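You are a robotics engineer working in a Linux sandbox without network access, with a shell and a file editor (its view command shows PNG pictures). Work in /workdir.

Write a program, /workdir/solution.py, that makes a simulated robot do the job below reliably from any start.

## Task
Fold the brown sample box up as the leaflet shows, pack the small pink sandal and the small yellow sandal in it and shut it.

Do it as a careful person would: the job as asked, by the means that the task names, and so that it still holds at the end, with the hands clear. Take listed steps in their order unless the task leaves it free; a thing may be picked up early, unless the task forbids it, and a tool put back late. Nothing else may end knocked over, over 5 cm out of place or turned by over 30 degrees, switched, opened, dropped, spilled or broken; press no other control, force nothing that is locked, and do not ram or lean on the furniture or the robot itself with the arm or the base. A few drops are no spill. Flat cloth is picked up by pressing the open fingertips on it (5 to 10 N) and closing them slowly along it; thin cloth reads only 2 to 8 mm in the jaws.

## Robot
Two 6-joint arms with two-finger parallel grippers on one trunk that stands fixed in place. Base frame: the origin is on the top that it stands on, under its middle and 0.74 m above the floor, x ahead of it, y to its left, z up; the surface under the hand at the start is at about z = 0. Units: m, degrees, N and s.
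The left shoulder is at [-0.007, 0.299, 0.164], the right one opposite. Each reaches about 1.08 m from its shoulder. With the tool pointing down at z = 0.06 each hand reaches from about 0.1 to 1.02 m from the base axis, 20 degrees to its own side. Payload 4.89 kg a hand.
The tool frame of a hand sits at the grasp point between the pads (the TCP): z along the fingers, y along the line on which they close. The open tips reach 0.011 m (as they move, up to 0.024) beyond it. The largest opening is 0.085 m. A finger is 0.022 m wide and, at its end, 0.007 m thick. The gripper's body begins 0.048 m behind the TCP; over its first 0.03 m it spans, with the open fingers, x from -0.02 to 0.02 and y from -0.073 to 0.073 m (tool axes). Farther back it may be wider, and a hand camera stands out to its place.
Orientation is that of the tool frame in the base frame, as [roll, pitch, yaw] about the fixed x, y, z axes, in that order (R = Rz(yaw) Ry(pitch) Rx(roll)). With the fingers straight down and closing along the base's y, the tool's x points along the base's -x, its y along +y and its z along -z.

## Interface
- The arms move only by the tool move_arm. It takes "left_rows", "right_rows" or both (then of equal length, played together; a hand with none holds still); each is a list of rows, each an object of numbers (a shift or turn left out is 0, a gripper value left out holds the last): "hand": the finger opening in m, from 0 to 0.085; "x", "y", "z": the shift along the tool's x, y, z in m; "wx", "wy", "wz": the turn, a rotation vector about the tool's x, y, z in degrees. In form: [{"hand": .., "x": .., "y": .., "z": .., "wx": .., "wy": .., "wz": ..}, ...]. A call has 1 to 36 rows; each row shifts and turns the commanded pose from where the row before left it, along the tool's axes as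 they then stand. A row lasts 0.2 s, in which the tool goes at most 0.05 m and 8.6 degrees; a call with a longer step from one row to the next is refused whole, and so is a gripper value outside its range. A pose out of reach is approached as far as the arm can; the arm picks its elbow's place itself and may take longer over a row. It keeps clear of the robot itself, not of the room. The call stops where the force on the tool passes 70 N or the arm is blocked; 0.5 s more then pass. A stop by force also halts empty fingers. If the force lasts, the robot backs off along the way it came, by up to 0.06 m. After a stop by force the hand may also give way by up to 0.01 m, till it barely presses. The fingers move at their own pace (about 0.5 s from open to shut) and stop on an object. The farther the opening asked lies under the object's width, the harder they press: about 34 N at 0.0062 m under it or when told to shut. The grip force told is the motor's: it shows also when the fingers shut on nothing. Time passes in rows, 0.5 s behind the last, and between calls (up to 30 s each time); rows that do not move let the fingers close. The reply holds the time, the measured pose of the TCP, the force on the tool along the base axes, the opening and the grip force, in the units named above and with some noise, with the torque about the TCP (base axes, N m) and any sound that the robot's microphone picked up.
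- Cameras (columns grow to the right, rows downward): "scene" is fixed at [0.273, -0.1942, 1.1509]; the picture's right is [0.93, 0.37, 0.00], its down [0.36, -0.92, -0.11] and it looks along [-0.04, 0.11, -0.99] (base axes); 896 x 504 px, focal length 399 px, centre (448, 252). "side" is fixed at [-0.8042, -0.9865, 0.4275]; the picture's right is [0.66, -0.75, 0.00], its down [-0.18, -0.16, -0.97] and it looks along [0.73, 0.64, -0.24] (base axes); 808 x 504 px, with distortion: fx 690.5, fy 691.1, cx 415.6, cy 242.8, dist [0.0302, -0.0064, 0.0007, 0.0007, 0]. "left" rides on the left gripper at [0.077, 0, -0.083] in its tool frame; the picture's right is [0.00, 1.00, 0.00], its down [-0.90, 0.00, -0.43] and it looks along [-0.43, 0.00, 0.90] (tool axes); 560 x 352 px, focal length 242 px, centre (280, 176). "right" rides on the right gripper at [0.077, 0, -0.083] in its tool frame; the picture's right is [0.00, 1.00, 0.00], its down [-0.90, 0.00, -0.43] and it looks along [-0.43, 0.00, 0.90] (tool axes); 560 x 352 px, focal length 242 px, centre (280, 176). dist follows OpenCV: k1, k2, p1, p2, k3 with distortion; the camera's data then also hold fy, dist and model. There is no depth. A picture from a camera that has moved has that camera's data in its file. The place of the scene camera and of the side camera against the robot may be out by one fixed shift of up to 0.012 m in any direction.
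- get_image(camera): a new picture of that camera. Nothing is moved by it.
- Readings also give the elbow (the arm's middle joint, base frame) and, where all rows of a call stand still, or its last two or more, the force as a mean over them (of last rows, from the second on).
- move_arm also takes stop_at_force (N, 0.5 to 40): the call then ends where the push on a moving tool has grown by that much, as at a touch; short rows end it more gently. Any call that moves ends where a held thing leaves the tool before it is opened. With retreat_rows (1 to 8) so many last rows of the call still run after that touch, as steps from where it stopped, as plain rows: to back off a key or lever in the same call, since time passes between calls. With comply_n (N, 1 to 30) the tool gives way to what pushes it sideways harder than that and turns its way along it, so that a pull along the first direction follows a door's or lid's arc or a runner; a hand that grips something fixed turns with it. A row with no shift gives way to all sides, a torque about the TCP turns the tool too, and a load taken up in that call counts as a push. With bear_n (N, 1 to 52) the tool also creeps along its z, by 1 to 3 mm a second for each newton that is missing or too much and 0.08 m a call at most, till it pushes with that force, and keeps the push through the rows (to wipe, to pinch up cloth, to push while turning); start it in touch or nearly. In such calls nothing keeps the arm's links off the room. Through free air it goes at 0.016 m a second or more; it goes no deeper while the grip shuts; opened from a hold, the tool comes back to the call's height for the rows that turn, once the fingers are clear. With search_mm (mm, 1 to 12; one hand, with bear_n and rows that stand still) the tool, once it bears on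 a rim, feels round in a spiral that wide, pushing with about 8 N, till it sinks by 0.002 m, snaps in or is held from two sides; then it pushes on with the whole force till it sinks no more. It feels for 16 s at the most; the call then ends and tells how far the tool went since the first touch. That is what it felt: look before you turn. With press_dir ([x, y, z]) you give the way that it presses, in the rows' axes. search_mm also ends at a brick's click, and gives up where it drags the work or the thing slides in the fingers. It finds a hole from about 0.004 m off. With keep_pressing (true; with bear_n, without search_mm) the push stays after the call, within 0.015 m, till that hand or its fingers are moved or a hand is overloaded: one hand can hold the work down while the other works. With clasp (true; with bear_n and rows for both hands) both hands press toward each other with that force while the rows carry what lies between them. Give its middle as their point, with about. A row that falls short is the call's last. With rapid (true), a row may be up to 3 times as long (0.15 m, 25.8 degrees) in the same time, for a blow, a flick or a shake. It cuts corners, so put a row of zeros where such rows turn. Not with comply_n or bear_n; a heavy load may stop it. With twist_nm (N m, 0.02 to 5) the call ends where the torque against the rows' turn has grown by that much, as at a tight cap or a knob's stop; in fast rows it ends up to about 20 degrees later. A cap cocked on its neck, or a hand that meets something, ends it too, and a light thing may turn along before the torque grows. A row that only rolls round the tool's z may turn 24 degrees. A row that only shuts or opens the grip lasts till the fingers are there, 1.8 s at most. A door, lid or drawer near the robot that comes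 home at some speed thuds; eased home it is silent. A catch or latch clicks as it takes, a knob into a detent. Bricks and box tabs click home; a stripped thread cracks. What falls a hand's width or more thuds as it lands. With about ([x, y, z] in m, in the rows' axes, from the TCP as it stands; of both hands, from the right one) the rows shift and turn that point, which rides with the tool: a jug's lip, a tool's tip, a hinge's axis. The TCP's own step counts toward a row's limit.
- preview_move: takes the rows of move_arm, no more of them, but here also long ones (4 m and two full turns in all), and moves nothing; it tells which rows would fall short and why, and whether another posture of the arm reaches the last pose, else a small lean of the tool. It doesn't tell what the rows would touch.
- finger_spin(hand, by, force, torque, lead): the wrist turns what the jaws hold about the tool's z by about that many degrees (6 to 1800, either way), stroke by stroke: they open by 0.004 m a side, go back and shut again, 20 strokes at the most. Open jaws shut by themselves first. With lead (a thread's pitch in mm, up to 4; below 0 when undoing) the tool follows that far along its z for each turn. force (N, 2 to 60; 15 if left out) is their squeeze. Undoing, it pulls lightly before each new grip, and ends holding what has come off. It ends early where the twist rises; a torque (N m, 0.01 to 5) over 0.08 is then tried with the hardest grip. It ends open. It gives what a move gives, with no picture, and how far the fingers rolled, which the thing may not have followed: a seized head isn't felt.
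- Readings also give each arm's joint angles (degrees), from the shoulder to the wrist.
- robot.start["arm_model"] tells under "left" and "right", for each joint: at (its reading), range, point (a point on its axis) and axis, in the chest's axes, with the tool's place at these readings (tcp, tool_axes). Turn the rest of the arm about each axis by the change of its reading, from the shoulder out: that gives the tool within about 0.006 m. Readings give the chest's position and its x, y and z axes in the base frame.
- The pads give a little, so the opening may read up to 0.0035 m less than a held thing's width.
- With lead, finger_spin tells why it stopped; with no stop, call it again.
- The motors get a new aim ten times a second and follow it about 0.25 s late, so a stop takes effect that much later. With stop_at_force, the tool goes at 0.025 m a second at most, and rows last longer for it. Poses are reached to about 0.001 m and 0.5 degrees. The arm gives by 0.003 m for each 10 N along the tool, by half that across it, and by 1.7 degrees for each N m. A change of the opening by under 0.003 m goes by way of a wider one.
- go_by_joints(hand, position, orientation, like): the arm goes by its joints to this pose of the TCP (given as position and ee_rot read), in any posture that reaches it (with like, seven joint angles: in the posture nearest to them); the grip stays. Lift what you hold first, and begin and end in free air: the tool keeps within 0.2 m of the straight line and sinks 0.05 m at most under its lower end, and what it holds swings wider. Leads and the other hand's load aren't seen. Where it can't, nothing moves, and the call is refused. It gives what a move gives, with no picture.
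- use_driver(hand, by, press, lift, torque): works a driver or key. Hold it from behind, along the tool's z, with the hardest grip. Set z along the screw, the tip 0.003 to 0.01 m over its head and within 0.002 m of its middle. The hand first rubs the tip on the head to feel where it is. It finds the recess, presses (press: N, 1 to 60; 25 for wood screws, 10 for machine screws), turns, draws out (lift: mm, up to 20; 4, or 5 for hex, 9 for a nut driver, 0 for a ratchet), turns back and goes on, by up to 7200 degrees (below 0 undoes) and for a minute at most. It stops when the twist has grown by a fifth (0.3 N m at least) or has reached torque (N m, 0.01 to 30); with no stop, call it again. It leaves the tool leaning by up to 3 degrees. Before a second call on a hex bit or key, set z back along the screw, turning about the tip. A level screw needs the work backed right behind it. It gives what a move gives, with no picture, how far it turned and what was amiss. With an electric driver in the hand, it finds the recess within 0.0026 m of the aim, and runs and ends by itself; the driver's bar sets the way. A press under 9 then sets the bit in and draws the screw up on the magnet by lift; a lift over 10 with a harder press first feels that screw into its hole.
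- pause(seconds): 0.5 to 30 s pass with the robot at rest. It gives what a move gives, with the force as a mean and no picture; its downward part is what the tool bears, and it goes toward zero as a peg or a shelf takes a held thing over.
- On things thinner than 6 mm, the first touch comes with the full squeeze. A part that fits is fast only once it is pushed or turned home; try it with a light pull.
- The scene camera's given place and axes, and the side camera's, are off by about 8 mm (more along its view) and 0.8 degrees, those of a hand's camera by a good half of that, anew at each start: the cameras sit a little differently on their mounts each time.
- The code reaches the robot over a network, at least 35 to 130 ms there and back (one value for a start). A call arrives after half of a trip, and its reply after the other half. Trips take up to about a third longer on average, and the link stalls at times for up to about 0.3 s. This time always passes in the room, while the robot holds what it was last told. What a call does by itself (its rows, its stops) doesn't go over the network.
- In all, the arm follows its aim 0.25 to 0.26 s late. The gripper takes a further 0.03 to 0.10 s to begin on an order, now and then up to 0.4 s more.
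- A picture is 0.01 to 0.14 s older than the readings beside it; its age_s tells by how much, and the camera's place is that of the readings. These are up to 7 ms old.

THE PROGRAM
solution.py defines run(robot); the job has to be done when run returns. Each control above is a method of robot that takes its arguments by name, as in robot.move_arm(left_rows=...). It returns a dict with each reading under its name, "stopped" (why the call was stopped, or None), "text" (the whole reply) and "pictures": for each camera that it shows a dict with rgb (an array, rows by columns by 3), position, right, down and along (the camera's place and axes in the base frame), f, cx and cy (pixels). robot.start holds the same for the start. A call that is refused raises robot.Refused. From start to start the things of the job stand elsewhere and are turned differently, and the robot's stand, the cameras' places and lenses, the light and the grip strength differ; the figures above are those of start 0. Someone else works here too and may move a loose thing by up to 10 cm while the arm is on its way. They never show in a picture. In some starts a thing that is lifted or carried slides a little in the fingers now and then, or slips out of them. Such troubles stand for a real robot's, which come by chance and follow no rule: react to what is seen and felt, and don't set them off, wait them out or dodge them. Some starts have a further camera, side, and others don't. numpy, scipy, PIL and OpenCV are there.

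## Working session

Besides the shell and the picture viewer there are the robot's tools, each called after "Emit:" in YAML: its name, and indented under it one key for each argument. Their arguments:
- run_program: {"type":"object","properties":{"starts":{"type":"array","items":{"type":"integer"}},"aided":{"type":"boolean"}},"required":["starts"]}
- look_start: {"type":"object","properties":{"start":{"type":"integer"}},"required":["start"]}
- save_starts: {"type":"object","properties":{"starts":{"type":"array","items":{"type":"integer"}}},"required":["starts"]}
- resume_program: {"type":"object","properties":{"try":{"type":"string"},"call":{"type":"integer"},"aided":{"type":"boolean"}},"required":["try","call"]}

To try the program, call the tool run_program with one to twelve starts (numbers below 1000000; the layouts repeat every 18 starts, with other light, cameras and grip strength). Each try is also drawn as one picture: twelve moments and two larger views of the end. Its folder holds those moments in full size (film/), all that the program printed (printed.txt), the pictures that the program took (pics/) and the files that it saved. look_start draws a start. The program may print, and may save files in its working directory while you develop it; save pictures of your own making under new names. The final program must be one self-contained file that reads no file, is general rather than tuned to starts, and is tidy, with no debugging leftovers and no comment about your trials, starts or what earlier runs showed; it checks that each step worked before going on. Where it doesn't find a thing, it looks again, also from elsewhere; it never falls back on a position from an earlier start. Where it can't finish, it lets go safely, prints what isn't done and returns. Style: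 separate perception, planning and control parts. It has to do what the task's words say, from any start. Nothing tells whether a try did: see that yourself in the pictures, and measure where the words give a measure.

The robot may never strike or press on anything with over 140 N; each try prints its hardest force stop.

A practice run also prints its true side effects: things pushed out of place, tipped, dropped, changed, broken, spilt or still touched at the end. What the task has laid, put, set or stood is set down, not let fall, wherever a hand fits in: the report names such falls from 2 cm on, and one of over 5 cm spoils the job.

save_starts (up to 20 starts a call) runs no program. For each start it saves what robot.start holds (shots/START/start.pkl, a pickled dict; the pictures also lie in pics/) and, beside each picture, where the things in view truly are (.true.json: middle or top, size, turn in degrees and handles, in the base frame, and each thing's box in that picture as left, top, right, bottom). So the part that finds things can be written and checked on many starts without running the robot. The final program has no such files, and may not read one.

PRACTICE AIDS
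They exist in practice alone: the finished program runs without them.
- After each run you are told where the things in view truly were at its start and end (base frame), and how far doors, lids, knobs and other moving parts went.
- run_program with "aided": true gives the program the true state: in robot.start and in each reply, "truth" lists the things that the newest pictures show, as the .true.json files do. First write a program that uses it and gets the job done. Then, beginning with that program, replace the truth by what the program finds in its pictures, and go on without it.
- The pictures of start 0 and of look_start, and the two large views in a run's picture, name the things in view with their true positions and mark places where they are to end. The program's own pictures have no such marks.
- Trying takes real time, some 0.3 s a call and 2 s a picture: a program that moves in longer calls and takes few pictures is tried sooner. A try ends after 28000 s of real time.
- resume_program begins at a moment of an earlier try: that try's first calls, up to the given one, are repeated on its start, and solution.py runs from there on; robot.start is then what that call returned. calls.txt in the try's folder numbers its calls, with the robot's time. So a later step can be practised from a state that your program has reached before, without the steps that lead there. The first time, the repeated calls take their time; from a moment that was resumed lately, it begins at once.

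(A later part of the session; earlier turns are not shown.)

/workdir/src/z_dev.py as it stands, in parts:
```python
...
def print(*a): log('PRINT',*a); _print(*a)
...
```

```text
truly, parts that move: brown sample box front wall turns from 90 (shut) to 0 (open) degrees: -0 at the start, -3.3 to 90.5 on the way, 89.6 at the end; brown sample box left side turns from 90 (shut) to 0 (open) degrees: 0 at the start, 0 to 161.4 on the way, 90.3 at the end; brown sample box wall top turns from 90 (shut) to 0 (open) degrees: -0 at the start, -0.6 to 81 on the way, 79.7 at the end; brown sample box back wall turns from 90 (shut) to 0 (open) degrees: -0 at the start, -4.3 to 90.5 on the way, 87.8 at the end; brown sample box right side turns from 90 (shut) to 0 (open) degrees: -0 at the start, -0 to 162.1 on the way, 88.8 at the end; brown sample box left front ear turns from 90 (shut) to 0 (open) degrees: -0 at the start, -78.5 to 160.4 on the way, 89.6 at the end; brown sample box inner wall turns from 90 (shut) to 0 (open) degrees: -0 at the start, -0 to 127.7 on the way, 99.4 at the end; brown sample box right front ear turns from 90 (shut) to 0 (open) degrees: -0 at the start, -78.8 to 160.8 on the way, 89.6 at the end
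The box is folded, packed and shut.

start 108: the program ran to its end; ended at 652 s after 381 calls; force stops 0; side effects: none; picture: runs/111_start108/film.png
truly, at the start (base frame, m): brown sample box middle [0.153, -0.208, 0.002], turned -178.0 degrees; small pink sandal middle [0.058, 0.243, 0.015], turned 25.0 degrees; brown sample box inside top [0.153, -0.21, 0.003], turned -178.0 degrees; small yellow sandal middle [0.193, 0.066, 0.015], turned -149.0 degrees; grey t-shirt middle [0.43, -0.019, 0.047]; folded teal t-shirt middle [0.467, -0.724, 0.029], turned -89.0 degrees; folded teal t-shirt middle [0.484, -0.719, 0.009], turned -91.0 degrees; brown sample box left front ear middle [0.28, -0.092, 0.002], turned to -0.0 degrees (shut 90.0, open 0.0); box leaflet middle [0.609, -0.33, 0.133], turned -93.0 degrees; jewel stud middle [0.438, 0.234, 0.022], turned 0.0 degrees; brown sample box left side middle [0.284, -0.204, 0.002], turned to 0.0 degrees (shut 90.0, open 0.0); bent shank middle [0.257, 0.212, 0.035], turned 0.0 degrees; tall silver strap middle [0.47, 0.302, 0.034], turned 0.0 degrees; brown sample box left lid wing middle [0.28, -0.434, 0.002], turned to 0.0 degrees (shut 90.0, open 0.0); low glitter strap middle [0.524, 0.302, 0.025], turned 0.0 degrees; brown sample box inner wall middle [0.147, -0.029, 0.002], turned to -0.0 degrees (shut 90.0, open 0.0)
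truly, at the end (base frame, m): brown sample box middle [0.189, -0.131, 0.002], turned -143.0 degrees; small pink sandal middle [0.218, -0.116, 0.018], turned -53.0 degrees; brown sample box inside top [0.19, -0.132, 0.003], turned -143.0 degrees; small yellow sandal middle [0.162, -0.153, 0.018], turned 127.0 degrees; brown sample box wall top middle [0.139, -0.064, 0.06], turned to 82.7 degrees (shut 90.0, open 0.0); brown sample box lid middle [0.193, -0.137, 0.057], turned to 93.5 degrees (shut 90.0, open 0.0); brown sample box back wall middle [0.242, -0.201, 0.031], turned to 87.9 degrees (shut 90.0, open 0.0); brown sample box front wall middle [0.137, -0.062, 0.031], turned to 89.6 degrees (shut 90.0, open 0.0); brown sample box inner wall middle [0.141, -0.067, 0.032], turned to 96.6 degrees (shut 90.0, open 0.0); brown sample box lid flap middle [0.144, -0.071, 0.031], turned to 86.4 degrees (shut 90.0, open 0.0); brown sample box left back ear middle [0.297, -0.154, 0.031], turned to 89.5 degrees (shut 90.0, open 0.0); brown sample box left front ear middle [0.196, -0.021, 0.031], turned to 89.6 degrees (shut 90.0, open 0.0); brown sample box left lid wing middle [0.269, -0.076, 0.035], turned to 90.0 degrees (shut 90.0, open 0.0); brown sample box left side middle [0.27, -0.07, 0.031], turned to 89.8 degrees (shut 90.0, open 0.0); brown sample box right back ear middle [0.181, -0.241, 0.031], turned to 89.7 degrees (shut 90.0, open 0.0); brown sample box right front ear middle [0.081, -0.108, 0.031], turned to 89.6 degrees (shut 90.0, open 0.0)
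truly, parts that move: brown sample box left front ear turns from 90 (shut) to 0 (open) degrees: -0 at the start, -78.8 to 159.9 on the way, 89.6 at the end; brown sample box left side turns from 90 (shut) to 0 (open) degrees: 0 at the start, 0 to 161.6 on the way, 89.8 at the end; brown sample box left lid wing turns from 90 (shut) to 0 (open) degrees: 0 at the start, 0 to 172 on the way, 90 at the end; brown sample box inner wall turns from 90 (shut) to 0 (open) degrees: -0 at the start, -0 to 126.2 on the way, 96.6 at the end; brown sample box front wall turns from 90 (shut) to 0 (open) degrees: -0 at the start, -4.7 to 90.5 on the way, 89.6 at the end; brown sample box back wall turns from 90 (shut) to 0 (open) degrees: -0 at the start, -4.4 to 90.5 on the way, 87.9 at the end; brown sample box right side turns from 90 (shut) to 0 (open) degrees: 0 at the start, 0 to 161.9 on the way, 88.9 at the end; brown sample box wall top turns from 90 (shut) to 0 (open) degrees: -0 at the start, -0.5 to 83.1 on the way, 82.7 at the end
Trouble with the step 'turn an ear in': the yellow sandal isn't where it was
The box is folded, packed and shut.

start 111: the program ran to its end; ended at 687 s after 389 calls; force stops 0; side effects: none; picture: runs/111_start111/film.png
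truly, at the start (base frame, m): brown sample box middle [0.137, -0.218, 0.002], turned 159.0 degrees; small pink sandal middle [0.102, 0.17, 0.015], turned -8.0 degrees; brown sample box inside top [0.136, -0.22, 0.003], turned 159.0 degrees; small yellow sandal middle [0.138, 0.055, 0.015], turned -23.0 degrees; grey t-shirt middle [0.43, -0.019, 0.047]; brown sample box left front ear middle [0.299, -0.159, 0.002], turned to -0.0 degrees (shut 90.0, open 0.0); box leaflet middle [0.645, -0.304, 0.133], turned -92.0 degrees; folded teal t-shirt middle [0.467, -0.724, 0.029], turned -89.0 degrees; brown sample box left back ear middle [0.219, -0.37, 0.002], turned to 0.0 degrees (shut 90.0, open 0.0); brown sample box left lid wing middle [0.167, -0.476, 0.002], turned to 0.0 degrees (shut 90.0, open 0.0); folded teal t-shirt middle [0.484, -0.719, 0.009], turned -91.0 degrees; jewel stud middle [0.438, 0.234, 0.022], turned 0.0 degrees; brown sample box inner wall middle [0.201, -0.05, 0.002], turned to -0.0 degrees (shut 90.0, open 0.0); brown sample box wall top middle [0.189, -0.08, 0.002], turned to -0.0 degrees (shut 90.0, open 0.0); brown sample box front wall middle [0.178, -0.11, 0.002], turned to -0.0 degrees (shut 90.0, open 0.0); brown sample box left side middle [0.259, -0.265, 0.002], turned to 0.0 degrees (shut 90.0, open 0.0)
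truly, at the end (base frame, m): brown sample box middle [0.191, -0.131, 0.002], turned -143.0 degrees; brown sample box inside top [0.192, -0.133, 0.003], turned -143.0 degrees; brown sample box wall top middle [0.14, -0.065, 0.06], turned to 83.2 degrees (shut 90.0, open 0.0); brown sample box lid middle [0.195, -0.137, 0.056], turned to 94.4 degrees (shut 90.0, open 0.0); brown sample box back wall middle [0.244, -0.201, 0.031], turned to 88.0 degrees (shut 90.0, open 0.0); brown sample box front wall middle [0.138, -0.062, 0.031], turned to 89.6 degrees (shut 90.0, open 0.0); brown sample box inner wall middle [0.143, -0.068, 0.032], turned to 96.1 degrees (shut 90.0, open 0.0); brown sample box left back ear middle [0.299, -0.154, 0.03], turned to 89.5 degrees (shut 90.0, open 0.0); brown sample box lid flap middle [0.145, -0.071, 0.028], turned to 85.5 degrees (shut 90.0, open 0.0); brown sample box left front ear middle [0.198, -0.021, 0.03], turned to 89.6 degrees (shut 90.0, open 0.0); brown sample box left lid wing middle [0.271, -0.076, 0.033], turned to 90.0 degrees (shut 90.0, open 0.0); brown sample box left side middle [0.272, -0.07, 0.031], turned to 90.1 degrees (shut 90.0, open 0.0); brown sample box right side middle [0.11, -0.193, 0.031], turned to 89.7 degrees (shut 90.0, open 0.0); grey t-shirt middle [0.43, -0.019, 0.047]; bent shank middle [0.257, 0.212, 0.035], turned 0.0 degrees; right footbed middle [0.311, 0.294, 0.033], turned 0.0 degrees
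truly, parts that move: brown sample box left front ear turns from 90 (shut) to 0 (open) degrees: -0 at the start, -78.8 to 159.9 on the way, 89.6 at the end; brown sample box left back ear turns from 90 (shut) to 0 (open) degrees: 0 at the start, -78.9 to 160.5 on the way, 89.5 at the end; brown sample box left lid wing turns from 90 (shut) to 0 (open) degrees: 0 at the start, 0 to 172 on the way, 90 at the end; brown sample box inner wall turns from 90 (shut) to 0 (open) degrees: -0 at the start, -0 to 128.2 on the way, 96.1 at the end; brown sample box wall top turns from 90 (shut) to 0 (open) degrees: -0 at the start, -0.6 to 83.2 on the way, 83.2 at the end; brown sample box front wall turns from 90 (shut) to 0 (open) degrees: -0 at the start, -5.7 to 90.5 on the way, 89.6 at the end; brown sample box left side turns from 90 (shut) to 0 (open) degrees: 0 at the start, 0 to 161.7 on the way, 90.1 at the end; brown sample box back wall turns from 90 (shut) to 0 (open) degrees: -0 at the start, -4.8 to 90.5 on the way, 88 at the end
The box is folded, packed and shut.

start 112: the program ran to its end; ended at 666 s after 388 calls; force stops 0; side effects: none; picture: runs/111_start112/film.png
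truly, at the start (base frame, m): brown sample box middle [0.184, -0.26, 0.002], turned 173.0 degrees; small pink sandal middle [0.038, 0.195, 0.015], turned 5.0 degrees; brown sample box inside top [0.184, -0.262, 0.003], turned 173.0 degrees; small yellow sandal middle [0.106, 0.099, 0.015], turned -174.0 degrees; grey t-shirt middle [0.43, -0.019, 0.047]; folded teal t-shirt middle [0.467, -0.724, 0.029], turned -89.0 degrees; folded teal t-shirt middle [0.484, -0.719, 0.009], turned -91.0 degrees; brown sample box left lid wing middle [0.274, -0.503, 0.002], turned to 0.0 degrees (shut 90.0, open 0.0); brown sample box left front ear middle [0.327, -0.165, 0.002], turned to -0.0 degrees (shut 90.0, open 0.0); brown sample box left back ear middle [0.3, -0.388, 0.002], turned to 0.0 degrees (shut 90.0, open 0.0); box leaflet middle [0.626, -0.286, 0.133], turned -88.0 degrees; jewel stud middle [0.438, 0.234, 0.022], turned 0.0 degrees; brown sample box inner wall middle [0.206, -0.082, 0.002], turned to -0.0 degrees (shut 90.0, open 0.0); brown sample box lid middle [0.156, -0.485, 0.002], turned to 0.0 degrees (shut 90.0, open 0.0); brown sample box wall top middle [0.202, -0.113, 0.002], turned to -0.0 degrees (shut 90.0, open 0.0); brown sample box lid flap middle [0.143, -0.59, 0.002], turned to 0.0 degrees (shut 90.0, open 0.0)
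truly, at the end (base frame, m): brown sample box middle [0.192, -0.133, 0.002], turned -143.0 degrees; small pink sandal middle [0.166, -0.155, 0.018], turned 131.0 degrees; small yellow sandal middle [0.222, -0.116, 0.018], turned 128.0 degrees; brown sample box wall top middle [0.142, -0.066, 0.06], turned to 80.5 degrees (shut 90.0, open 0.0); brown sample box lid middle [0.196, -0.138, 0.057], turned to 93.8 degrees (shut 90.0, open 0.0); brown sample box back wall middle [0.244, -0.203, 0.031], turned to 87.9 degrees (shut 90.0, open 0.0); brown sample box front wall middle [0.14, -0.063, 0.031], turned to 89.6 degrees (shut 90.0, open 0.0); brown sample box inner wall middle [0.144, -0.069, 0.032], turned to 98.6 degrees (shut 90.0, open 0.0); brown sample box left back ear middle [0.3, -0.156, 0.031], turned to 89.5 degrees (shut 90.0, open 0.0); brown sample box lid flap middle [0.147, -0.073, 0.03], turned to 86.1 degrees (shut 90.0, open 0.0); brown sample box left front ear middle [0.199, -0.023, 0.031], turned to 89.6 degrees (shut 90.0, open 0.0); brown sample box left lid wing middle [0.272, -0.078, 0.034], turned to 90.1 degrees (shut 90.0, open 0.0); brown sample box left side middle [0.273, -0.072, 0.031], turned to 89.9 degrees (shut 90.0, open 0.0); brown sample box right back ear middle [0.184, -0.243, 0.031], turned to 89.8 degrees (shut 90.0, open 0.0); brown sample box right front ear middle [0.084, -0.109, 0.031], turned to 89.6 degrees (shut 90.0, open 0.0); brown sample box right lid wing middle [0.117, -0.194, 0.034], turned to 92.0 degrees (shut 90.0, open 0.0)
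truly, parts that move: brown sample box left lid wing turns from 90 (shut) to 0 (open) degrees: 0 at the start, 0 to 172 on the way, 90.1 at the end; brown sample box left front ear turns from 90 (shut) to 0 (open) degrees: -0 at the start, -78.8 to 160 on the way, 89.6 at the end; brown sample box left back ear turns from 90 (shut) to 0 (open) degrees: 0 at the start, -78.8 to 160.8 on the way, 89.5 at the end; brown sample box inner wall turns from 90 (shut) to 0 (open) degrees: -0 at the start, -0 to 130 on the way, 98.6 at the end; brown sample box lid turns from 90 (shut) to 0 (open) degrees: 0 at the start, -0.2 to 93.8 on the way, 93.8 at the end; brown sample box wall top turns from 90 (shut) to 0 (open) degrees: -0 at the start, -0.6 to 81.5 on the way, 80.5 at the end; brown sample box lid flap turns from 90 (shut) to 0 (open) degrees: 0 at the start, -0.1 to 121 on the way, 86.1 at the end; brown sample box front wall turns from 90 (shut) to 0 (open) degrees: -0 at the start, -2.7 to 90.5 on the way, 89.6 at the end
Trouble with the step 'fold the left side up': the jaws missed the yellow sandal or lost it
The box is folded, packed and shut.

start 121: the program ran to its end; ended at 679 s after 386 calls; force stops 0; side effects: none; picture: runs/111_start121/film.png
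truly, at the start (base frame, m): brown sample box middle [0.231, -0.195, 0.002], turned -179.0 degrees; small pink sandal middle [0.104, 0.17, 0.015], turned -73.0 degrees; brown sample box inside top [0.231, -0.197, 0.004], turned -179.0 degrees; small yellow sandal middle [0.133, 0.05, 0.015], turned 0.0 degrees; grey t-shirt middle [0.43, -0.019, 0.048]; brown sample box left lid wing middle [0.354, -0.424, 0.002], turned to -0.0 degrees (shut 90.0, open 0.0); box leaflet middle [0.627, -0.297, 0.133], turned -85.0 degrees; brown sample box left front ear middle [0.36, -0.081, 0.003], turned to 0.4 degrees (shut 90.0, open 0.0); brown sample box left back ear middle [0.363, -0.306, 0.002], turned to 0.2 degrees (shut 90.0, open 0.0); brown sample box lid middle [0.234, -0.422, 0.002], turned to 0.1 degrees (shut 90.0, open 0.0); brown sample box lid flap middle [0.235, -0.528, 0.002], turned to -0.0 degrees (shut 90.0, open 0.0); brown sample box left side middle [0.362, -0.194, 0.002], turned to 0.0 degrees (shut 90.0, open 0.0); folded teal t-shirt middle [0.467, -0.724, 0.029], turned -89.0 degrees; jewel stud middle [0.438, 0.234, 0.022], turned 0.0 degrees; folded teal t-shirt middle [0.484, -0.719, 0.009], turned -91.0 degrees; brown sample box back wall middle [0.232, -0.311, 0.002], turned to 0.2 degrees (shut 90.0, open 0.0)
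truly, at the end (base frame, m): brown sample box middle [0.191, -0.13, 0.002], turned -144.0 degrees; small pink sandal middle [0.217, -0.107, 0.018], turned 127.0 degrees; brown sample box inside top [0.192, -0.132, 0.003], turned -144.0 degrees; small yellow sandal middle [0.168, -0.161, 0.018], turned -55.0 degrees; brown sample box wall top middle [0.142, -0.063, 0.06], turned to 81.9 degrees (shut 90.0, open 0.0); brown sample box lid middle [0.196, -0.136, 0.057], turned to 93.8 degrees (shut 90.0, open 0.0); brown sample box back wall middle [0.244, -0.201, 0.031], turned to 88.2 degrees (shut 90.0, open 0.0); brown sample box front wall middle [0.14, -0.061, 0.031], turned to 89.6 degrees (shut 90.0, open 0.0); brown sample box inner wall middle [0.144, -0.066, 0.032], turned to 97.4 degrees (shut 90.0, open 0.0); brown sample box left back ear middle [0.299, -0.155, 0.031], turned to 89.5 degrees (shut 90.0, open 0.0); brown sample box lid flap middle [0.147, -0.07, 0.029], turned to 86.1 degrees (shut 90.0, open 0.0); brown sample box left front ear middle [0.2, -0.02, 0.031], turned to 89.6 degrees (shut 90.0, open 0.0); brown sample box left lid wing middle [0.272, -0.076, 0.034], turned to 89.6 degrees (shut 90.0, open 0.0); brown sample box right back ear middle [0.183, -0.24, 0.031], turned to 90.1 degrees (shut 90.0, open 0.0); brown sample box left side middle [0.273, -0.07, 0.031], turned to 89.7 degrees (shut 90.0, open 0.0); brown sample box right front ear middle [0.084, -0.106, 0.031], turned to 89.6 degrees (shut 90.0, open 0.0)
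truly, parts that move: brown sample box left lid wing turns from 90 (shut) to 0 (open) degrees: -0 at the start, -0 to 172 on the way, 89.6 at the end; brown sample box left front ear turns from 90 (shut) to 0 (open) degrees: 0.4 at the start, -78.9 to 160.2 on the way, 89.6 at the end; brown sample box left back ear turns from 90 (shut) to 0 (open) degrees: 0.2 at the start, -78.8 to 160.3 on the way, 89.5 at the end; brown sample box lid turns from 90 (shut) to 0 (open) degrees: 0.1 at the start, -0.2 to 93.8 on the way, 93.8 at the end; brown sample box lid flap turns from 90 (shut) to 0 (open) degrees: -0 at the start, -0.2 to 120 on the way, 86.1 at the end; brown sample box left side turns from 90 (shut) to 0 (open) degrees: 0 at the start, 0 to 161.5 on the way, 89.7 at the end; brown sample box back wall turns from 90 (shut) to 0 (open) degrees: 0.2 at the start, -3.9 to 90.5 on the way, 88.2 at the end; brown sample box front wall turns from 90 (shut) to 0 (open) degrees: 0.3 at the start, -4.9 to 90.5 on the way, 89.6 at the end
The box is folded, packed and shut.

start 123: the program ran to its end; ended at 675 s after 384 calls; force stops 0; side effects: none; picture: runs/111_start123/film.png
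truly, at the start (base frame, m): brown sample box middle [0.144, -0.241, 0.002], turned -178.0 degrees; small pink sandal middle [0.056, 0.183, 0.015], turned -45.0 degrees; brown sample box inside top [0.144, -0.243, 0.003], turned -178.0 degrees; small yellow sandal middle [0.132, 0.032, 0.015], turned 17.0 degrees; brown sample box left lid wing middle [0.273, -0.466, 0.002], turned to 0.0 degrees (shut 90.0, open 0.0); grey t-shirt middle [0.43, -0.019, 0.047]; brown sample box left back ear middle [0.279, -0.348, 0.002], turned to 0.0 degrees (shut 90.0, open 0.0); box leaflet middle [0.614, -0.333, 0.133], turned -89.0 degrees; folded teal t-shirt middle [0.467, -0.724, 0.029], turned -89.0 degrees; brown sample box lid middle [0.153, -0.467, 0.002], turned to 0.0 degrees (shut 90.0, open 0.0); folded teal t-shirt middle [0.484, -0.719, 0.009], turned -91.0 degrees; brown sample box lid flap middle [0.157, -0.573, 0.002], turned to 0.0 degrees (shut 90.0, open 0.0); brown sample box left side middle [0.274, -0.236, 0.002], turned to 0.0 degrees (shut 90.0, open 0.0); brown sample box back wall middle [0.148, -0.357, 0.002], turned to -0.0 degrees (shut 90.0, open 0.0); jewel stud middle [0.438, 0.234, 0.022], turned 0.0 degrees; blue t-shirt middle [0.125, -0.739, 0.047]
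truly, at the end (base frame, m): brown sample box middle [0.187, -0.127, 0.002], turned -143.0 degrees; small pink sandal middle [0.163, -0.153, 0.018], turned 127.0 degrees; small yellow sandal middle [0.212, -0.111, 0.018], turned -54.0 degrees; brown sample box wall top middle [0.137, -0.061, 0.06], turned to 80.8 degrees (shut 90.0, open 0.0); brown sample box lid middle [0.191, -0.133, 0.059], turned to 92.8 degrees (shut 90.0, open 0.0); brown sample box back wall middle [0.239, -0.198, 0.031], turned to 87.9 degrees (shut 90.0, open 0.0); brown sample box front wall middle [0.135, -0.058, 0.031], turned to 89.6 degrees (shut 90.0, open 0.0); brown sample box inner wall middle [0.139, -0.064, 0.032], turned to 98.4 degrees (shut 90.0, open 0.0); brown sample box lid flap middle [0.142, -0.067, 0.033], turned to 87.1 degrees (shut 90.0, open 0.0); brown sample box left back ear middle [0.295, -0.151, 0.031], turned to 89.5 degrees (shut 90.0, open 0.0); brown sample box left front ear middle [0.195, -0.017, 0.031], turned to 89.6 degrees (shut 90.0, open 0.0); brown sample box left lid wing middle [0.267, -0.073, 0.036], turned to 90.4 degrees (shut 90.0, open 0.0); brown sample box right back ear middle [0.179, -0.238, 0.031], turned to 89.7 degrees (shut 90.0, open 0.0); brown sample box right front ear middle [0.079, -0.104, 0.031], turned to 89.6 degrees (shut 90.0, open 0.0); brown sample box left side middle [0.268, -0.067, 0.031], turned to 89.8 degrees (shut 90.0, open 0.0); brown sample box right lid wing middle [0.112, -0.188, 0.036], turned to 92.9 degrees (shut 90.0, open 0.0)
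truly, parts that move: brown sample box left lid wing turns from 90 (shut) to 0 (open) degrees: 0 at the start, 0 to 172 on the way, 90.4 at the end; brown sample box left back ear turns from 90 (shut) to 0 (open) degrees: 0 at the start, -78.9 to 159.5 on the way, 89.5 at the end; brown sample box lid turns from 90 (shut) to 0 (open) degrees: 0 at the start, -0.6 to 92.8 on the way, 92.8 at the end; brown sample box lid flap turns from 90 (shut) to 0 (open) degrees: 0 at the start, -0.2 to 120.2 on the way, 87.1 at the end; brown sample box left side turns from 90 (shut) to 0 (open) degrees: 0 at the start, 0 to 162 on the way, 89.8 at the end; brown sample box back wall turns from 90 (shut) to 0 (open) degrees: -0 at the start, -4.1 to 90.5 on the way, 87.9 at the end; brown sample box front wall turns from 90 (shut) to 0 (open) degrees: -0 at the start, -4.6 to 90.5 on the way, 89.6 at the end; brown sample box wall top turns from 90 (shut) to 0 (open) degrees: -0 at the start, -0.5 to 81.5 on the way, 80.8 at the end
Trouble with the step 'turn an ear in': the yellow sandal isn't where it was
The box is folded, packed and shut.

start 124: the program ran to its end; ended at 654 s after 389 calls; force stops 0; side effects: none; picture: runs/111_start124/film.png
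truly, at the start (base frame, m): brown sample box middle [0.077, -0.189, 0.002], turned 169.0 degrees; small pink sandal middle [0.054, 0.188, 0.015], turned -176.0 degrees; brown sample box inside top [0.077, -0.191, 0.003], turned 169.0 degrees; small yellow sandal middle [0.171, 0.072, 0.015], turned -11.0 degrees; grey t-shirt middle [0.43, -0.019, 0.047]; folded teal t-shirt middle [0.467, -0.724, 0.029], turned -89.0 degrees; folded teal t-shirt middle [0.484, -0.719, 0.009], turned -91.0 degrees; box leaflet middle [0.621, -0.329, 0.133], turned -89.0 degrees; brown sample box left front ear middle [0.227, -0.105, 0.002], turned to -0.0 degrees (shut 90.0, open 0.0); jewel stud middle [0.438, 0.234, 0.022], turned 0.0 degrees; blue t-shirt middle [0.125, -0.739, 0.047]; bent shank middle [0.258, 0.212, 0.035], turned 0.0 degrees; tall silver strap middle [0.47, 0.302, 0.034], turned 0.0 degrees; brown sample box left side middle [0.205, -0.215, 0.002], turned to 0.0 degrees (shut 90.0, open 0.0); low glitter strap middle [0.524, 0.302, 0.025], turned 0.0 degrees; brown sample box left lid wing middle [0.149, -0.438, 0.002], turned to 0.0 degrees (shut 90.0, open 0.0)
truly, at the end (base frame, m): brown sample box middle [0.191, -0.131, 0.002], turned -144.0 degrees; small pink sandal middle [0.221, -0.114, 0.018], turned 127.0 degrees; small yellow sandal middle [0.166, -0.149, 0.018], turned -53.0 degrees; brown sample box wall top middle [0.142, -0.064, 0.06], turned to 82.0 degrees (shut 90.0, open 0.0); brown sample box lid middle [0.195, -0.137, 0.057], turned to 93.8 degrees (shut 90.0, open 0.0); brown sample box back wall middle [0.243, -0.202, 0.031], turned to 87.9 degrees (shut 90.0, open 0.0); brown sample box front wall middle [0.14, -0.061,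 0.031], turned to 89.6 degrees (shut 90.0, open 0.0); brown sample box inner wall middle [0.144, -0.067, 0.032], turned to 97.3 degrees (shut 90.0, open 0.0); brown sample box left back ear middle [0.299, -0.156, 0.03], turned to 89.5 degrees (shut 90.0, open 0.0); brown sample box lid flap middle [0.147, -0.071, 0.03], turned to 86.0 degrees (shut 90.0, open 0.0); brown sample box left front ear middle [0.2, -0.021, 0.03], turned to 89.6 degrees (shut 90.0, open 0.0); brown sample box left lid wing middle [0.272, -0.077, 0.034], turned to 90.2 degrees (shut 90.0, open 0.0); brown sample box right back ear middle [0.182, -0.241, 0.031], turned to 89.8 degrees (shut 90.0, open 0.0); brown sample box left side middle [0.273, -0.071, 0.031], turned to 90.4 degrees (shut 90.0, open 0.0); brown sample box right front ear middle [0.084, -0.107, 0.031], turned to 89.6 degrees (shut 90.0, open 0.0); brown sample box right lid wing middle [0.116, -0.192, 0.034], turned to 92.1 degrees (shut 90.0, open 0.0)
truly, parts that move: brown sample box left front ear turns from 90 (shut) to 0 (open) degrees: -0 at the start, -78.3 to 160.7 on the way, 89.6 at the end; brown sample box left side turns from 90 (shut) to 0 (open) degrees: 0 at the start, 0 to 161.3 on the way, 90.4 at the end; brown sample box left lid wing turns from 90 (shut) to 0 (open) degrees: 0 at the start, 0 to 172 on the way, 90.2 at the end; brown sample box front wall turns from 90 (shut) to 0 (open) degrees: -0 at the start, -6.6 to 90.5 on the way, 89.6 at the end; brown sample box wall top turns from 90 (shut) to 0 (open) degrees: -0 at the start, -0.6 to 82 on the way, 82 at the end; brown sample box right side turns from 90 (shut) to 0 (open) degrees: -0 at the start, -0 to 162.1 on the way, 88.9 at the end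; brown sample box back wall turns from 90 (shut) to 0 (open) degrees: -0 at the start, -5.6 to 90.5 on the way, 87.9 at the end; brown sample box inner wall turns from 90 (shut) to 0 (open) degrees: -0 at the start, -0 to 126.7 on the way, 97.3 at the end
The box is folded, packed and shut.

start 125: the program ran to its end; ended at 87 s after 62 calls; force stops 0; side effects: none; picture: runs/111_start125/film.png
truly, at the start (base frame, m): brown sample box middle [0.21, -0.27, 0.002], turned 178.0 degrees; small pink sandal middle [0.059, 0.162, 0.015], turned 145.0 degrees; brown sample box inside top [0.21, -0.272, 0.003], turned 178.0 degrees; small yellow sandal middle [0.156, 0.005, 0.015], turned 15.0 degrees; folded teal t-shirt middle [0.467, -0.724, 0.029], turned -89.0 degrees; brown sample box left lid wing middle [0.322, -0.504, 0.002], turned to 0.0 degrees (shut 90.0, open 0.0); folded teal t-shirt middle [0.484, -0.719, 0.009], turned -91.0 degrees; grey t-shirt middle [0.43, -0.019, 0.047]; brown sample box left back ear middle [0.337, -0.387, 0.002], turned to 0.0 degrees (shut 90.0, open 0.0); box leaflet middle [0.636, -0.298, 0.133], turned -93.0 degrees; brown sample box left front ear middle [0.345, -0.162, 0.002], turned to -0.0 degrees (shut 90.0, open 0.0); brown sample box lid middle [0.203, -0.496, 0.002], turned to 0.0 degrees (shut 90.0, open 0.0); brown sample box lid flap middle [0.199, -0.602, 0.002], turned to 0.0 degrees (shut 90.0, open 0.0); brown sample box inner wall middle [0.217, -0.09, 0.002], turned to -0.0 degrees (shut 90.0, open 0.0); brown sample box wall top middle [0.216, -0.122, 0.002], turned to -0.0 degrees (shut 90.0, open 0.0); brown sample box front wall middle [0.214, -0.155, 0.002], turned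 to -0.0 degrees (shut 90.0, open 0.0)
truly, at the end (base frame, m): brown sample box middle [0.168, -0.272, 0.002], turned 180.0 degrees; small pink sandal middle [0.059, 0.162, 0.015], turned 145.0 degrees; brown sample box inside top [0.168, -0.274, 0.003], turned 180.0 degrees; small yellow sandal middle [0.119, 0.25, 0.015], turned -90.0 degrees; brown sample box left side middle [0.299, -0.272, 0.002], turned to 0.2 degrees (shut 90.0, open 0.0); brown sample box front wall middle [0.169, -0.156, 0.002], turned to 0.0 degrees (shut 90.0, open 0.0); brown sample box back wall middle [0.168, -0.388, 0.002], turned to -0.0 degrees (shut 90.0, open 0.0); brown sample box wall top middle [0.169, -0.124, 0.002], turned to 0.0 degrees (shut 90.0, open 0.0); brown sample box left front ear middle [0.299, -0.16, 0.002], turned to 0.0 degrees (shut 90.0, open 0.0); brown sample box right side middle [0.038, -0.272, 0.002], turned to 0.1 degrees (shut 90.0, open 0.0); brown sample box left back ear middle [0.299, -0.385, 0.002], turned to 0.2 degrees (shut 90.0, open 0.0); brown sample box inner wall middle [0.169, -0.092, 0.002], turned to 0.0 degrees (shut 90.0, open 0.0); brown sample box right front ear middle [0.038, -0.159, 0.002], turned to 0.0 degrees (shut 90.0, open 0.0); brown sample box lid middle [0.168, -0.498, 0.002], turned to 0.0 degrees (shut 90.0, open 0.0); brown sample box left lid wing middle [0.287, -0.502, 0.002], turned to 0.1 degrees (shut 90.0, open 0.0); brown sample box right lid wing middle [0.048, -0.501, 0.002], turned to 0.0 degrees (shut 90.0, open 0.0)
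truly, parts that move: brown sample box left lid wing turns from 90 (shut) to 0 (open) degrees: 0 at the start, 0 to 0.1 on the way, 0.1 at the end; brown sample box left back ear turns from 90 (shut) to 0 (open) degrees: 0 at the start, 0 to 0.2 on the way, 0.2 at the end; brown sample box left front ear turns from 90 (shut) to 0 (open) degrees: -0 at the start, -0 to -0 on the way, 0 at the end; brown sample box lid turns from 90 (shut) to 0 (open) degrees: 0 at the start, 0 to 0 on the way, 0 at the end; brown sample box lid flap turns from 90 (shut) to 0 (open) degrees: 0 at the start, 0 to 0 on the way, 0 at the end; brown sample box inner wall turns from 90 (shut) to 0 (open) degrees: -0 at the start, -0 to -0 on the way, 0 at the end; brown sample box wall top turns from 90 (shut) to 0 (open) degrees: -0 at the start, -0 to -0 on the way, 0 at the end; brown sample box front wall turns from 90 (shut) to 0 (open) degrees: -0 at the start, -0 to -0 on the way, 0 at the end
Trouble with the step 'brush the blank clear': no room to look
Trouble with the step 'brush the blank clear': no room to look
Trouble with the step 'brush the blank clear': no room to look
Trouble with the step 'brush the blank clear': no room to look
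Trouble with the step 'brush the blank clear': no room to look
Not done: brush the blank clear, and the steps after it.

start 134: the program ran to its end; ended at 700 s after 387 calls; force stops 0; side effects: none; picture: runs/111_start134/film.png
truly, at the start (base frame, m): brown sample box middle [0.115, -0.206, 0.002], turned -178.0 degrees; small pink sandal middle [0.103, 0.128, 0.015], turned -9.0 degrees; brown sample box inside top [0.115, -0.208, 0.003], turned -178.0 degrees; small yellow sandal middle [0.133, 0.05, 0.015], turned 0.0 degrees; grey t-shirt middle [0.43, -0.019, 0.047]; box leaflet middle [0.627, -0.323, 0.133], turned -89.0 degrees; brown sample box left front ear middle [0.241, -0.089, 0.002], turned to -0.0 degrees (shut 90.0, open 0.0); brown sample box left side middle [0.246, -0.201, 0.002], turned to 0.0 degrees (shut 90.0, open 0.0); folded teal t-shirt middle [0.467, -0.724, 0.029], turned -89.0 degrees; folded teal t-shirt middle [0.484, -0.719, 0.009], turned -91.0 degrees; brown sample box left lid wing middle [0.243, -0.431, 0.002], turned to 0.0 degrees (shut 90.0, open 0.0); jewel stud middle [0.438, 0.234, 0.022], turned 0.0 degrees; brown sample box left back ear middle [0.25, -0.314, 0.002], turned to 0.0 degrees (shut 90.0, open 0.0); bent shank middle [0.257, 0.212, 0.035], turned 0.0 degrees; brown sample box lid flap middle [0.127, -0.538, 0.002], turned to 0.0 degrees (shut 90.0, open 0.0); brown sample box front wall middle [0.111, -0.09, 0.002], turned to -0.0 degrees (shut 90.0, open 0.0)
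truly, at the end (base frame, m): brown sample box middle [0.191, -0.128, 0.002], turned -143.0 degrees; small pink sandal middle [0.216, -0.11, 0.018], turned 126.0 degrees; brown sample box inside top [0.192, -0.13, 0.003], turned -143.0 degrees; small yellow sandal middle [0.164, -0.149, 0.018], turned -54.0 degrees; brown sample box wall top middle [0.141, -0.061, 0.06], turned to 81.6 degrees (shut 90.0, open 0.0); brown sample box lid middle [0.195, -0.134, 0.057], turned to 93.7 degrees (shut 90.0, open 0.0); brown sample box back wall middle [0.243, -0.198, 0.031], turned to 87.9 degrees (shut 90.0, open 0.0); brown sample box front wall middle [0.139, -0.059, 0.031], turned to 89.6 degrees (shut 90.0, open 0.0); brown sample box inner wall middle [0.143, -0.064, 0.032], turned to 97.6 degrees (shut 90.0, open 0.0); brown sample box left back ear middle [0.299, -0.152, 0.03], turned to 89.5 degrees (shut 90.0, open 0.0); brown sample box lid flap middle [0.146, -0.068, 0.03], turned to 86.1 degrees (shut 90.0, open 0.0); brown sample box left front ear middle [0.199, -0.018, 0.03], turned to 89.6 degrees (shut 90.0, open 0.0); brown sample box left lid wing middle [0.271, -0.073, 0.034], turned to 89.7 degrees (shut 90.0, open 0.0); brown sample box left side middle [0.272, -0.068, 0.031], turned to 90.1 degrees (shut 90.0, open 0.0); brown sample box right back ear middle [0.183, -0.238, 0.031], turned to 89.8 degrees (shut 90.0, open 0.0); brown sample box right front ear middle [0.083, -0.105, 0.031], turned to 89.6 degrees (shut 90.0, open 0.0)
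truly, parts that move: brown sample box left front ear turns from 90 (shut) to 0 (open) degrees: -0 at the start, -78.8 to 160.3 on the way, 89.6 at the end; brown sample box left side turns from 90 (shut) to 0 (open) degrees: 0 at the start, 0 to 161.7 on the way, 90.1 at the end; brown sample box left lid wing turns from 90 (shut) to 0 (open) degrees: 0 at the start, 0 to 172 on the way, 89.7 at the end; brown sample box left back ear turns from 90 (shut) to 0 (open) degrees: 0 at the start, -78.8 to 159.8 on the way, 89.5 at the end; brown sample box lid flap turns from 90 (shut) to 0 (open) degrees: 0 at the start, -0.2 to 120.6 on the way, 86.1 at the end; brown sample box front wall turns from 90 (shut) to 0 (open) degrees: -0 at the start, -5.4 to 90.5 on the way, 89.6 at the end; brown sample box wall top turns from 90 (shut) to 0 (open) degrees: -0 at the start, -0.6 to 81.7 on the way, 81.6 at the end; brown sample box inner wall turns from 90 (shut) to 0 (open) degrees: -0 at the start, -0 to 127.1 on the way, 97.6 at the end
The box is folded, packed and shut.

start 145: the program ran to its end; ended at 648 s after 374 calls; force stops 0; side effects: none; picture: runs/111_start145/film.png
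truly, at the start (base frame, m): brown sample box middle [0.108, -0.205, 0.002], turned 173.0 degrees; small pink sandal middle [0.107, 0.219, 0.015], turned 37.0 degrees; brown sample box inside top [0.108, -0.207, 0.003], turned 173.0 degrees; small yellow sandal middle [0.143, 0.078, 0.015], turned -32.0 degrees; grey t-shirt middle [0.43, 0.031, 0.047]; folded teal t-shirt middle [0.467, -0.674, 0.029], turned -89.0 degrees; folded teal t-shirt middle [0.484, -0.669, 0.009], turned -91.0 degrees; box leaflet middle [0.63, -0.261, 0.133], turned -90.0 degrees; brown sample box left front ear middle [0.251, -0.109, 0.002], turned to -0.0 degrees (shut 90.0, open 0.0); brown sample box left side middle [0.238, -0.221, 0.002], turned to 0.0 degrees (shut 90.0, open 0.0); brown sample box left lid wing middle [0.2, -0.448, 0.002], turned to 0.0 degrees (shut 90.0, open 0.0); brown sample box left back ear middle [0.225, -0.333, 0.002], turned to 0.0 degrees (shut 90.0, open 0.0); blue t-shirt middle [0.125, -0.689, 0.047]; brown sample box wall top middle [0.126, -0.058, 0.002], turned to -0.0 degrees (shut 90.0, open 0.0); brown sample box inner wall middle [0.129, -0.027, 0.002], turned to -0.0 degrees (shut 90.0, open 0.0); brown sample box front wall middle [0.122, -0.09, 0.002], turned to -0.0 degrees (shut 90.0, open 0.0)
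truly, at the end (base frame, m): brown sample box middle [0.191, -0.131, 0.002], turned -144.0 degrees; small pink sandal middle [0.219, -0.113, 0.018], turned -54.0 degrees; small yellow sandal middle [0.162, -0.149, 0.018], turned 126.0 degrees; brown sample box wall top middle [0.141, -0.063, 0.06], turned to 82.9 degrees (shut 90.0, open 0.0); brown sample box lid middle [0.195, -0.136, 0.057], turned to 93.9 degrees (shut 90.0, open 0.0); brown sample box back wall middle [0.243, -0.201, 0.031], turned to 87.9 degrees (shut 90.0, open 0.0); brown sample box front wall middle [0.139, -0.061, 0.031], turned to 89.6 degrees (shut 90.0, open 0.0); brown sample box inner wall middle [0.144, -0.066, 0.032], turned to 96.4 degrees (shut 90.0, open 0.0); brown sample box left back ear middle [0.298, -0.155, 0.03], turned to 89.5 degrees (shut 90.0, open 0.0); brown sample box lid flap middle [0.146, -0.07, 0.03], turned to 86.0 degrees (shut 90.0, open 0.0); brown sample box left front ear middle [0.199, -0.021, 0.03], turned to 89.6 degrees (shut 90.0, open 0.0); brown sample box left lid wing middle [0.271, -0.077, 0.034], turned to 90.5 degrees (shut 90.0, open 0.0); brown sample box right back ear middle [0.182, -0.241, 0.031], turned to 89.7 degrees (shut 90.0, open 0.0); brown sample box left side middle [0.272, -0.071, 0.031], turned to 90.5 degrees (shut 90.0, open 0.0); brown sample box right front ear middle [0.083, -0.106, 0.031], turned to 89.6 degrees (shut 90.0, open 0.0); brown sample box right lid wing middle [0.116, -0.191, 0.034], turned to 91.6 degrees (shut 90.0, open 0.0)
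truly, parts that move: brown sample box left front ear turns from 90 (shut) to 0 (open) degrees: -0 at the start, -78.8 to 160.7 on the way, 89.6 at the end; brown sample box left side turns from 90 (shut) to 0 (open) degrees: 0 at the start, 0 to 161.9 on the way, 90.5 at the end; brown sample box left lid wing turns from 90 (shut) to 0 (open) degrees: 0 at the start, 0 to 172 on the way, 90.5 at the end; brown sample box left back ear turns from 90 (shut) to 0 (open) degrees: 0 at the start, -78.8 to 160.2 on the way, 89.5 at the end; brown sample box wall top turns from 90 (shut) to 0 (open) degrees: -0 at the start, -0.6 to 82.9 on the way, 82.9 at the end; brown sample box inner wall turns from 90 (shut) to 0 (open) degrees: -0 at the start, -0 to 128.5 on the way, 96.4 at the end; brown sample box front wall turns from 90 (shut) to 0 (open) degrees: -0 at the start, -5.8 to 90.5 on the way, 89.6 at the end; brown sample box back wall turns from 90 (shut) to 0 (open) degrees: -0 at the start, -4.2 to 90.5 on the way, 87.9 at the end
The box is folded, packed and shut.
```

```bash
cd /workdir; ls runs/111_start125/pics | grep png | tr '\n' ' '; echo; tail -32 runs/111_start125/calls.txt | tr '\n' ';'; echo; sed -n '184,224p;277,327p' src/j_job.py; cat src/d_view.py | sed -n 1,50p; grep -n "sound\|plausible" src/a_vision.py | head; ls runs/111_start104/pics | grep png | tail -62 | tr '\n' ' '; python3 - <<'E'
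import cv2,glob,numpy as np
fs=sorted(glob.glob('/workdir/runs/111_start125/pics/*.png'))[-3:]
cv2.imwrite('/workdir/v/p.png',np.hstack([cv2.resize(cv2.imread(f),None,fx=504/cv2.imread(f).shape[0],fy=504/cv2.imread(f).shape[0]) for f in fs]))
for f in fs: print(open(f[:-3]+'json').read())
E
```

```text
000_left.png 000_right.png 000_scene.png 000_side.png 001_scene.png 002_left.png 003_right.png 007_right.png 009_right.png 012_right.png 013_scene.png 019_left.png 021_left.png 024_left.png 025_scene.png 028_left.png 029_scene.png 032_left.png 045_left.png 047_scene.png 048_left.png 049_right.png 056_scene.png 057_left.png 058_right.png 059_scene.png 060_left.png 061_right.png 062_scene.png 063_left.png 064_right.png 065_scene.png 066_left.png 067_right.png 068_scene.png 069_left.png 070_right.png 071_scene.png 072_left.png 073_right.png 
31 66.2 s move_arm;32 67.3 s move_arm;33 68.9 s move_arm;34 70.2 s move_arm;35 70.3 s get_image;36 73.8 s move_arm;37 73.9 s get_image;38 74.0 s get_image;39 74.0 s get_image;40 75.5 s move_arm;41 76.5 s move_arm;42 77.2 s move_arm;43 81.2 s move_arm;44 82.8 s move_arm;45 82.8 s get_image;46 82.9 s get_image;47 83.0 s get_image;48 83.4 s get_image;49 83.5 s get_image;50 83.6 s get_image;51 84.0 s get_image;52 84.2 s get_image;53 84.2 s get_image;54 84.9 s get_image;55 85.0 s get_image;56 85.1 s get_image;57 85.7 s get_image;58 85.8 s get_image;59 85.9 s get_image;60 86.5 s get_image;61 86.7 s get_image;62 86.8 s get_image;
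    def hover(self, options, what, hands=HANDS):
        """Brings a hand to the start of the best option, with the other out of its way; returns that hand and the option's number."""
        room = self.room()
        hand, number, other = chosen(plan_alone(room, options, self.arms.stands(room, hands)), what)
        self.arms.reach(room, {hand: options[number][1][0], OTHER[hand]: other})
        return hand, number

    def peer(self, target, distance, yaw, hands=HANDS):
        """Takes a hand's camera to where it sees the target; returns its view."""
        room, options = self.room(), list(viewpoints(target, distance, yaw))
        options = [(cost, path) for cost, path in options if room.margin(Postures.along(hands[0], path), True).min() > 0] or options
        return self.views(self.hover(options, "look", hands)[0])[0]

    def look_round(self, target):
        """Views of the target from several sides, by all cameras."""
        views = []
        for hand in HANDS[::-1]:
            self.arms.reach(self.room(), {OTHER[hand]: RESTS[OTHER[hand]][-1]})
            views += [self.peer(target, distance, yaw, (hand,)) for distance, yaw in ((0.36, 180), (0.3, -90), (0.27, 0))]
            views += self.views("scene")
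        return views

    def survey(self):
        """Finds the box, the cameras' mounts, the sandals and the free part of the table."""
        self.mounts[:] = 0
        views = self.views(*CAMERAS)
        views += self.look_round(search_box(views, FLAT, *WORK_AREA, range(0, 360, 4)).at(0.02, 0.02))
        fit = Fit(views, search_box(views[3:], FLAT, *WORK_AREA, range(0, 360, 4)), FLAT, calibrate=True)
        if not fit.sound:
            raise Failed("the flat box isn't seen")
        self.box = fit.box
        views += [self.peer(vec(0.16, 0.14, 0), 0.34, 0, ("left",)), *self.views("scene")]
        self.spot_sandals(views[-2:])
        self.heaps = find_heaps(views, self.box, self.sandals.values())

    def spot_sandals(self, views):
        """Notes where the sandals lie, if their straps aren't where they were. One that seems toppled is left to a closer look."""
        for colour in set(COLOURS) - set(self.packed):
            known = self.sandals.get(colour)
            seen = known if known and shows_sandal(views, colour, known) else search_sandal(views, colour, *WORK_AREA)
            if seen and not seen.toppled and not (known and np.linalg.norm(seen.at(0.03, 0) - known.at(0.03, 0)) < 0.012):
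    def drag(self, goal):
        options = list(drag_paths(self.box, goal, drag_load(self.box, self.heaps)))
        hand, number = self.hover(options, "slide the blank")
        self.look_again()
        _, start, end = options[number][1]
        self.arms.pin(hand, start, 14)
        shift = end[0] - start[0]
        shares = steps(0, 1, 1 / min(30, max(1, np.linalg.norm(shift) / 0.005)))
        self.arms.push(hand, -UP, 14, [share * shift for share in (*shares, 1, 1)])
        self.box = goal
        self.arms.settle(hand, raised(self.arms.aim[hand], 0.12))
        self.look()

    def overlap(self, boxes):
        return Room(self.heaps).crowding(boxes, self.angles)[1]

    def pull_clear(self, course):
        for colour in COLOURS:
            self.clear_away(colour)
        way = way_out(self.box, course)
        overlap = self.overlap(way)
        self.drag(way[np.argmax(overlap < overlap.min() + 0.004)])

    def brush_clear(self, spots, course):
        """Looks whether something still lies on those spots of the blank, and brushes it off; notes how many of them it covered."""
        spots = self.box.origin + spots @ self.box.axes.T
        spots = covered([*(self.peer(spots.mean(0), 0.3, yaw) for yaw in (90, 0)), *self.views("scene")], spots)
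        self.tried.append(len(spots))
        if len(spots) > 1:
            options = list(brush_strokes(self.box, spots, course))
            hand, number, hold = chosen(plan_pair(self.room(sunk=0.08), options), "brush the blank")
            _, (over, *_), holds, path = options[number]
            self.arms.reach(self.room(), {hand: over, OTHER[hand]: backed(holds[hold][1], HOVER)})
            self.look_again()
            brush(self.arms, hand, holds[hold][1], path)

    def free_blank(self):
        """Slides the flat blank straight out from under what lies on it, and brushes off what comes along."""
        def pulled():
            overlap = self.overlap(way_out(self.box, course))
            return overlap[0] < overlap.min() + 0.008

        def brushed():
            return min(self.tried, default=2) < 2 or len(self.tried) > 2

        course = min((0, 90, 180, 270), key=lambda course: self.overlap(way_out(self.box, course)).sum())
        spots = spots_under(self.box, self.heaps)
        self.persist("pull the blank clear", pulled, lambda: self.pull_clear(course), 8)
        if len(spots) > 60:
            self.persist("brush the blank clear", brushed, lambda: self.brush_clear(spots, course))


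# ----------------------------------------------------------------------------------------------
# Planning: looks and moves of the whole box
# ----------------------------------------------------------------------------------------------

HAND_CAMERA, SIGHT = vec(0.077, 0, -0.083), unit(vec(-0.22, 0, 0.97))
SIDE_PLACE, FRONT_PLACE, FLAP_PLACE = Place(0.2, -0.135, 28), Place(0.16, -0.13, -4), Place(0.16, -0.19, 45)
WING_PLACE, LID_PLACE = Place(0.155, -0.195, 65), Place(0.19, -0.13, 37)
WORK_PLACES = (SIDE_PLACE, FRONT_PLACE, FLAP_PLACE, WING_PLACE, LID_PLACE)


def viewpoints(target, distance, yaw):
    """Tool poses from which the hand's camera sees the target above the fingers, with the camera side near that yaw."""
    for aside in (0, 45, -45, 90, -90, 135, -135, 180):
        for lean, toward in ((0, 0), *((20, toward) for toward in range(0, 360, 45))):
            axes = pointing_down(yaw + aside, lean, toward)
            yield abs(aside) * 1e-4 + lean * 2e-4, [(target - axes @ (distance * SIGHT + HAND_CAMERA), axes, 0.0)]


def places_round(place, reach, turns):
    """Places round the given one, the nearest first."""
    shifts = [(x, y, swing) for x in np.linspace(-reach, reach, 9) for y in np.linspace(-reach, reach, 9) for swing in turns]
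    shifts.sort(key=lambda shift: math.hypot(shift[0], shift[1], 0.003 * shift[2]))
    return [Place(place.origin[0] + x, place.origin[1] + y, place.angle + swing) for x, y, swing in shifts]


def way_out(place, course):
    """The places along a straight way that begins at the given one; the course counts from its own turn."""
    return [Place(*(place.origin + far * heading(place.angle + course))[:2], place.angle) for far in np.linspace(0, 0.1, 11)]


def plan_place(places, crowding, margin_at, enough):
    """The least crowded of the places that leaves the arms enough margin, else the best compromise; returns its score and the place."""
    best, tested = (-1.0, None), []
    for i in np.argsort(crowding, kind="stable"):
        if (len(tested) < 25 or best[0] < FAIR) and not any(places[i].near(other, 0.016, 1) for other in tested):
            margin = margin_at(places[i])
            if margin > HOPELESS:
                score = min(margin, AMPLE / 2) + 5 * min(margin, FAIR) - 0.5 * crowding[i]
                best = max(best, (score, places[i]), key=lambda scored: scored[0])
            if margin >= (AMPLE / 2 if tested else enough):
                break
            tested.append(places[i])
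    return best


def plan_route(room, box, goal, angles):
    """The box's places on its way to the goal, bent aside where that keeps it off other things."""
    swing, shift = wrap(goal.angle - box.angle), goal.origin - box.origin
    shares, routes = steps(0, 1, 1 / max(1, abs(swing) / 7, np.linalg.norm(shift) / 0.02)), []
127:        self.plausible = self.agreed > max(40, 5 * self.denied)
128:        self.sound = self.plausible and (self.spread[:3] < (0.0012, 0.0012, 0.6)).all()
251:        changes = [(crease, fit.angles[crease] + sign * size) for crease in CREASES if crease in loose or not fit.plausible
271:            best.sound = False
275:    if not fit.plausible:
363_scene.png 364_left.png 365_right.png 366_scene.png 367_left.png 368_right.png 371_left.png 378_left.png 379_scene.png 380_scene.png 381_left.png 382_right.png 383_scene.png 384_left.png 385_right.png 387_left.png 393_left.png 398_left.png 399_scene.png 400_left.png 401_right.png 402_scene.png 403_left.png 404_right.png 407_right.png 413_right.png 418_scene.png 419_left.png 420_right.png 421_scene.png 422_left.png 423_right.png 425_right.png 427_right.png 428_scene.png 429_scene.png 430_left.png 431_right.png 432_scene.png 433_left.png 434_right.png 436_right.png 438_right.png 439_scene.png 440_scene.png 441_left.png 442_right.png 443_scene.png 444_left.png 445_right.png 447_right.png 453_right.png 458_right.png 459_scene.png 460_left.png 461_right.png 464_scene.png 465_left.png 466_right.png 482_scene.png 483_left.png 484_right.png {"position": [0.1399, -0.1244, 1.1403], "right": [-0.3302, -0.9439, 0.0], "down": [-0.941, 0.3292, -0.0781], "along": [0.0737, -0.0258, -0.9969], "f": 356.0, "cx": 448.0, "cy": 252.0, "age_s": 0.101}
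{"position": [0.2689, -0.2666, 0.2246], "right": [0.005, -1.0, 0.0067], "down": [-0.9054, -0.0017, 0.4246], "along": [-0.4245, -0.0082, -0.9054], "f": 242.0, "cx": 280.0, "cy": 176.0, "age_s": 0.029}
{"position": [-0.1631, -0.5954, 0.4327], "right": [0.6176, -0.7866, 0.0012], "down": [-0.7111, -0.5576, 0.4285], "along": [-0.3363, -0.2655, -0.9035], "f": 242.0, "cx": 280.0, "cy": 176.0, "age_s": 0.048}
```

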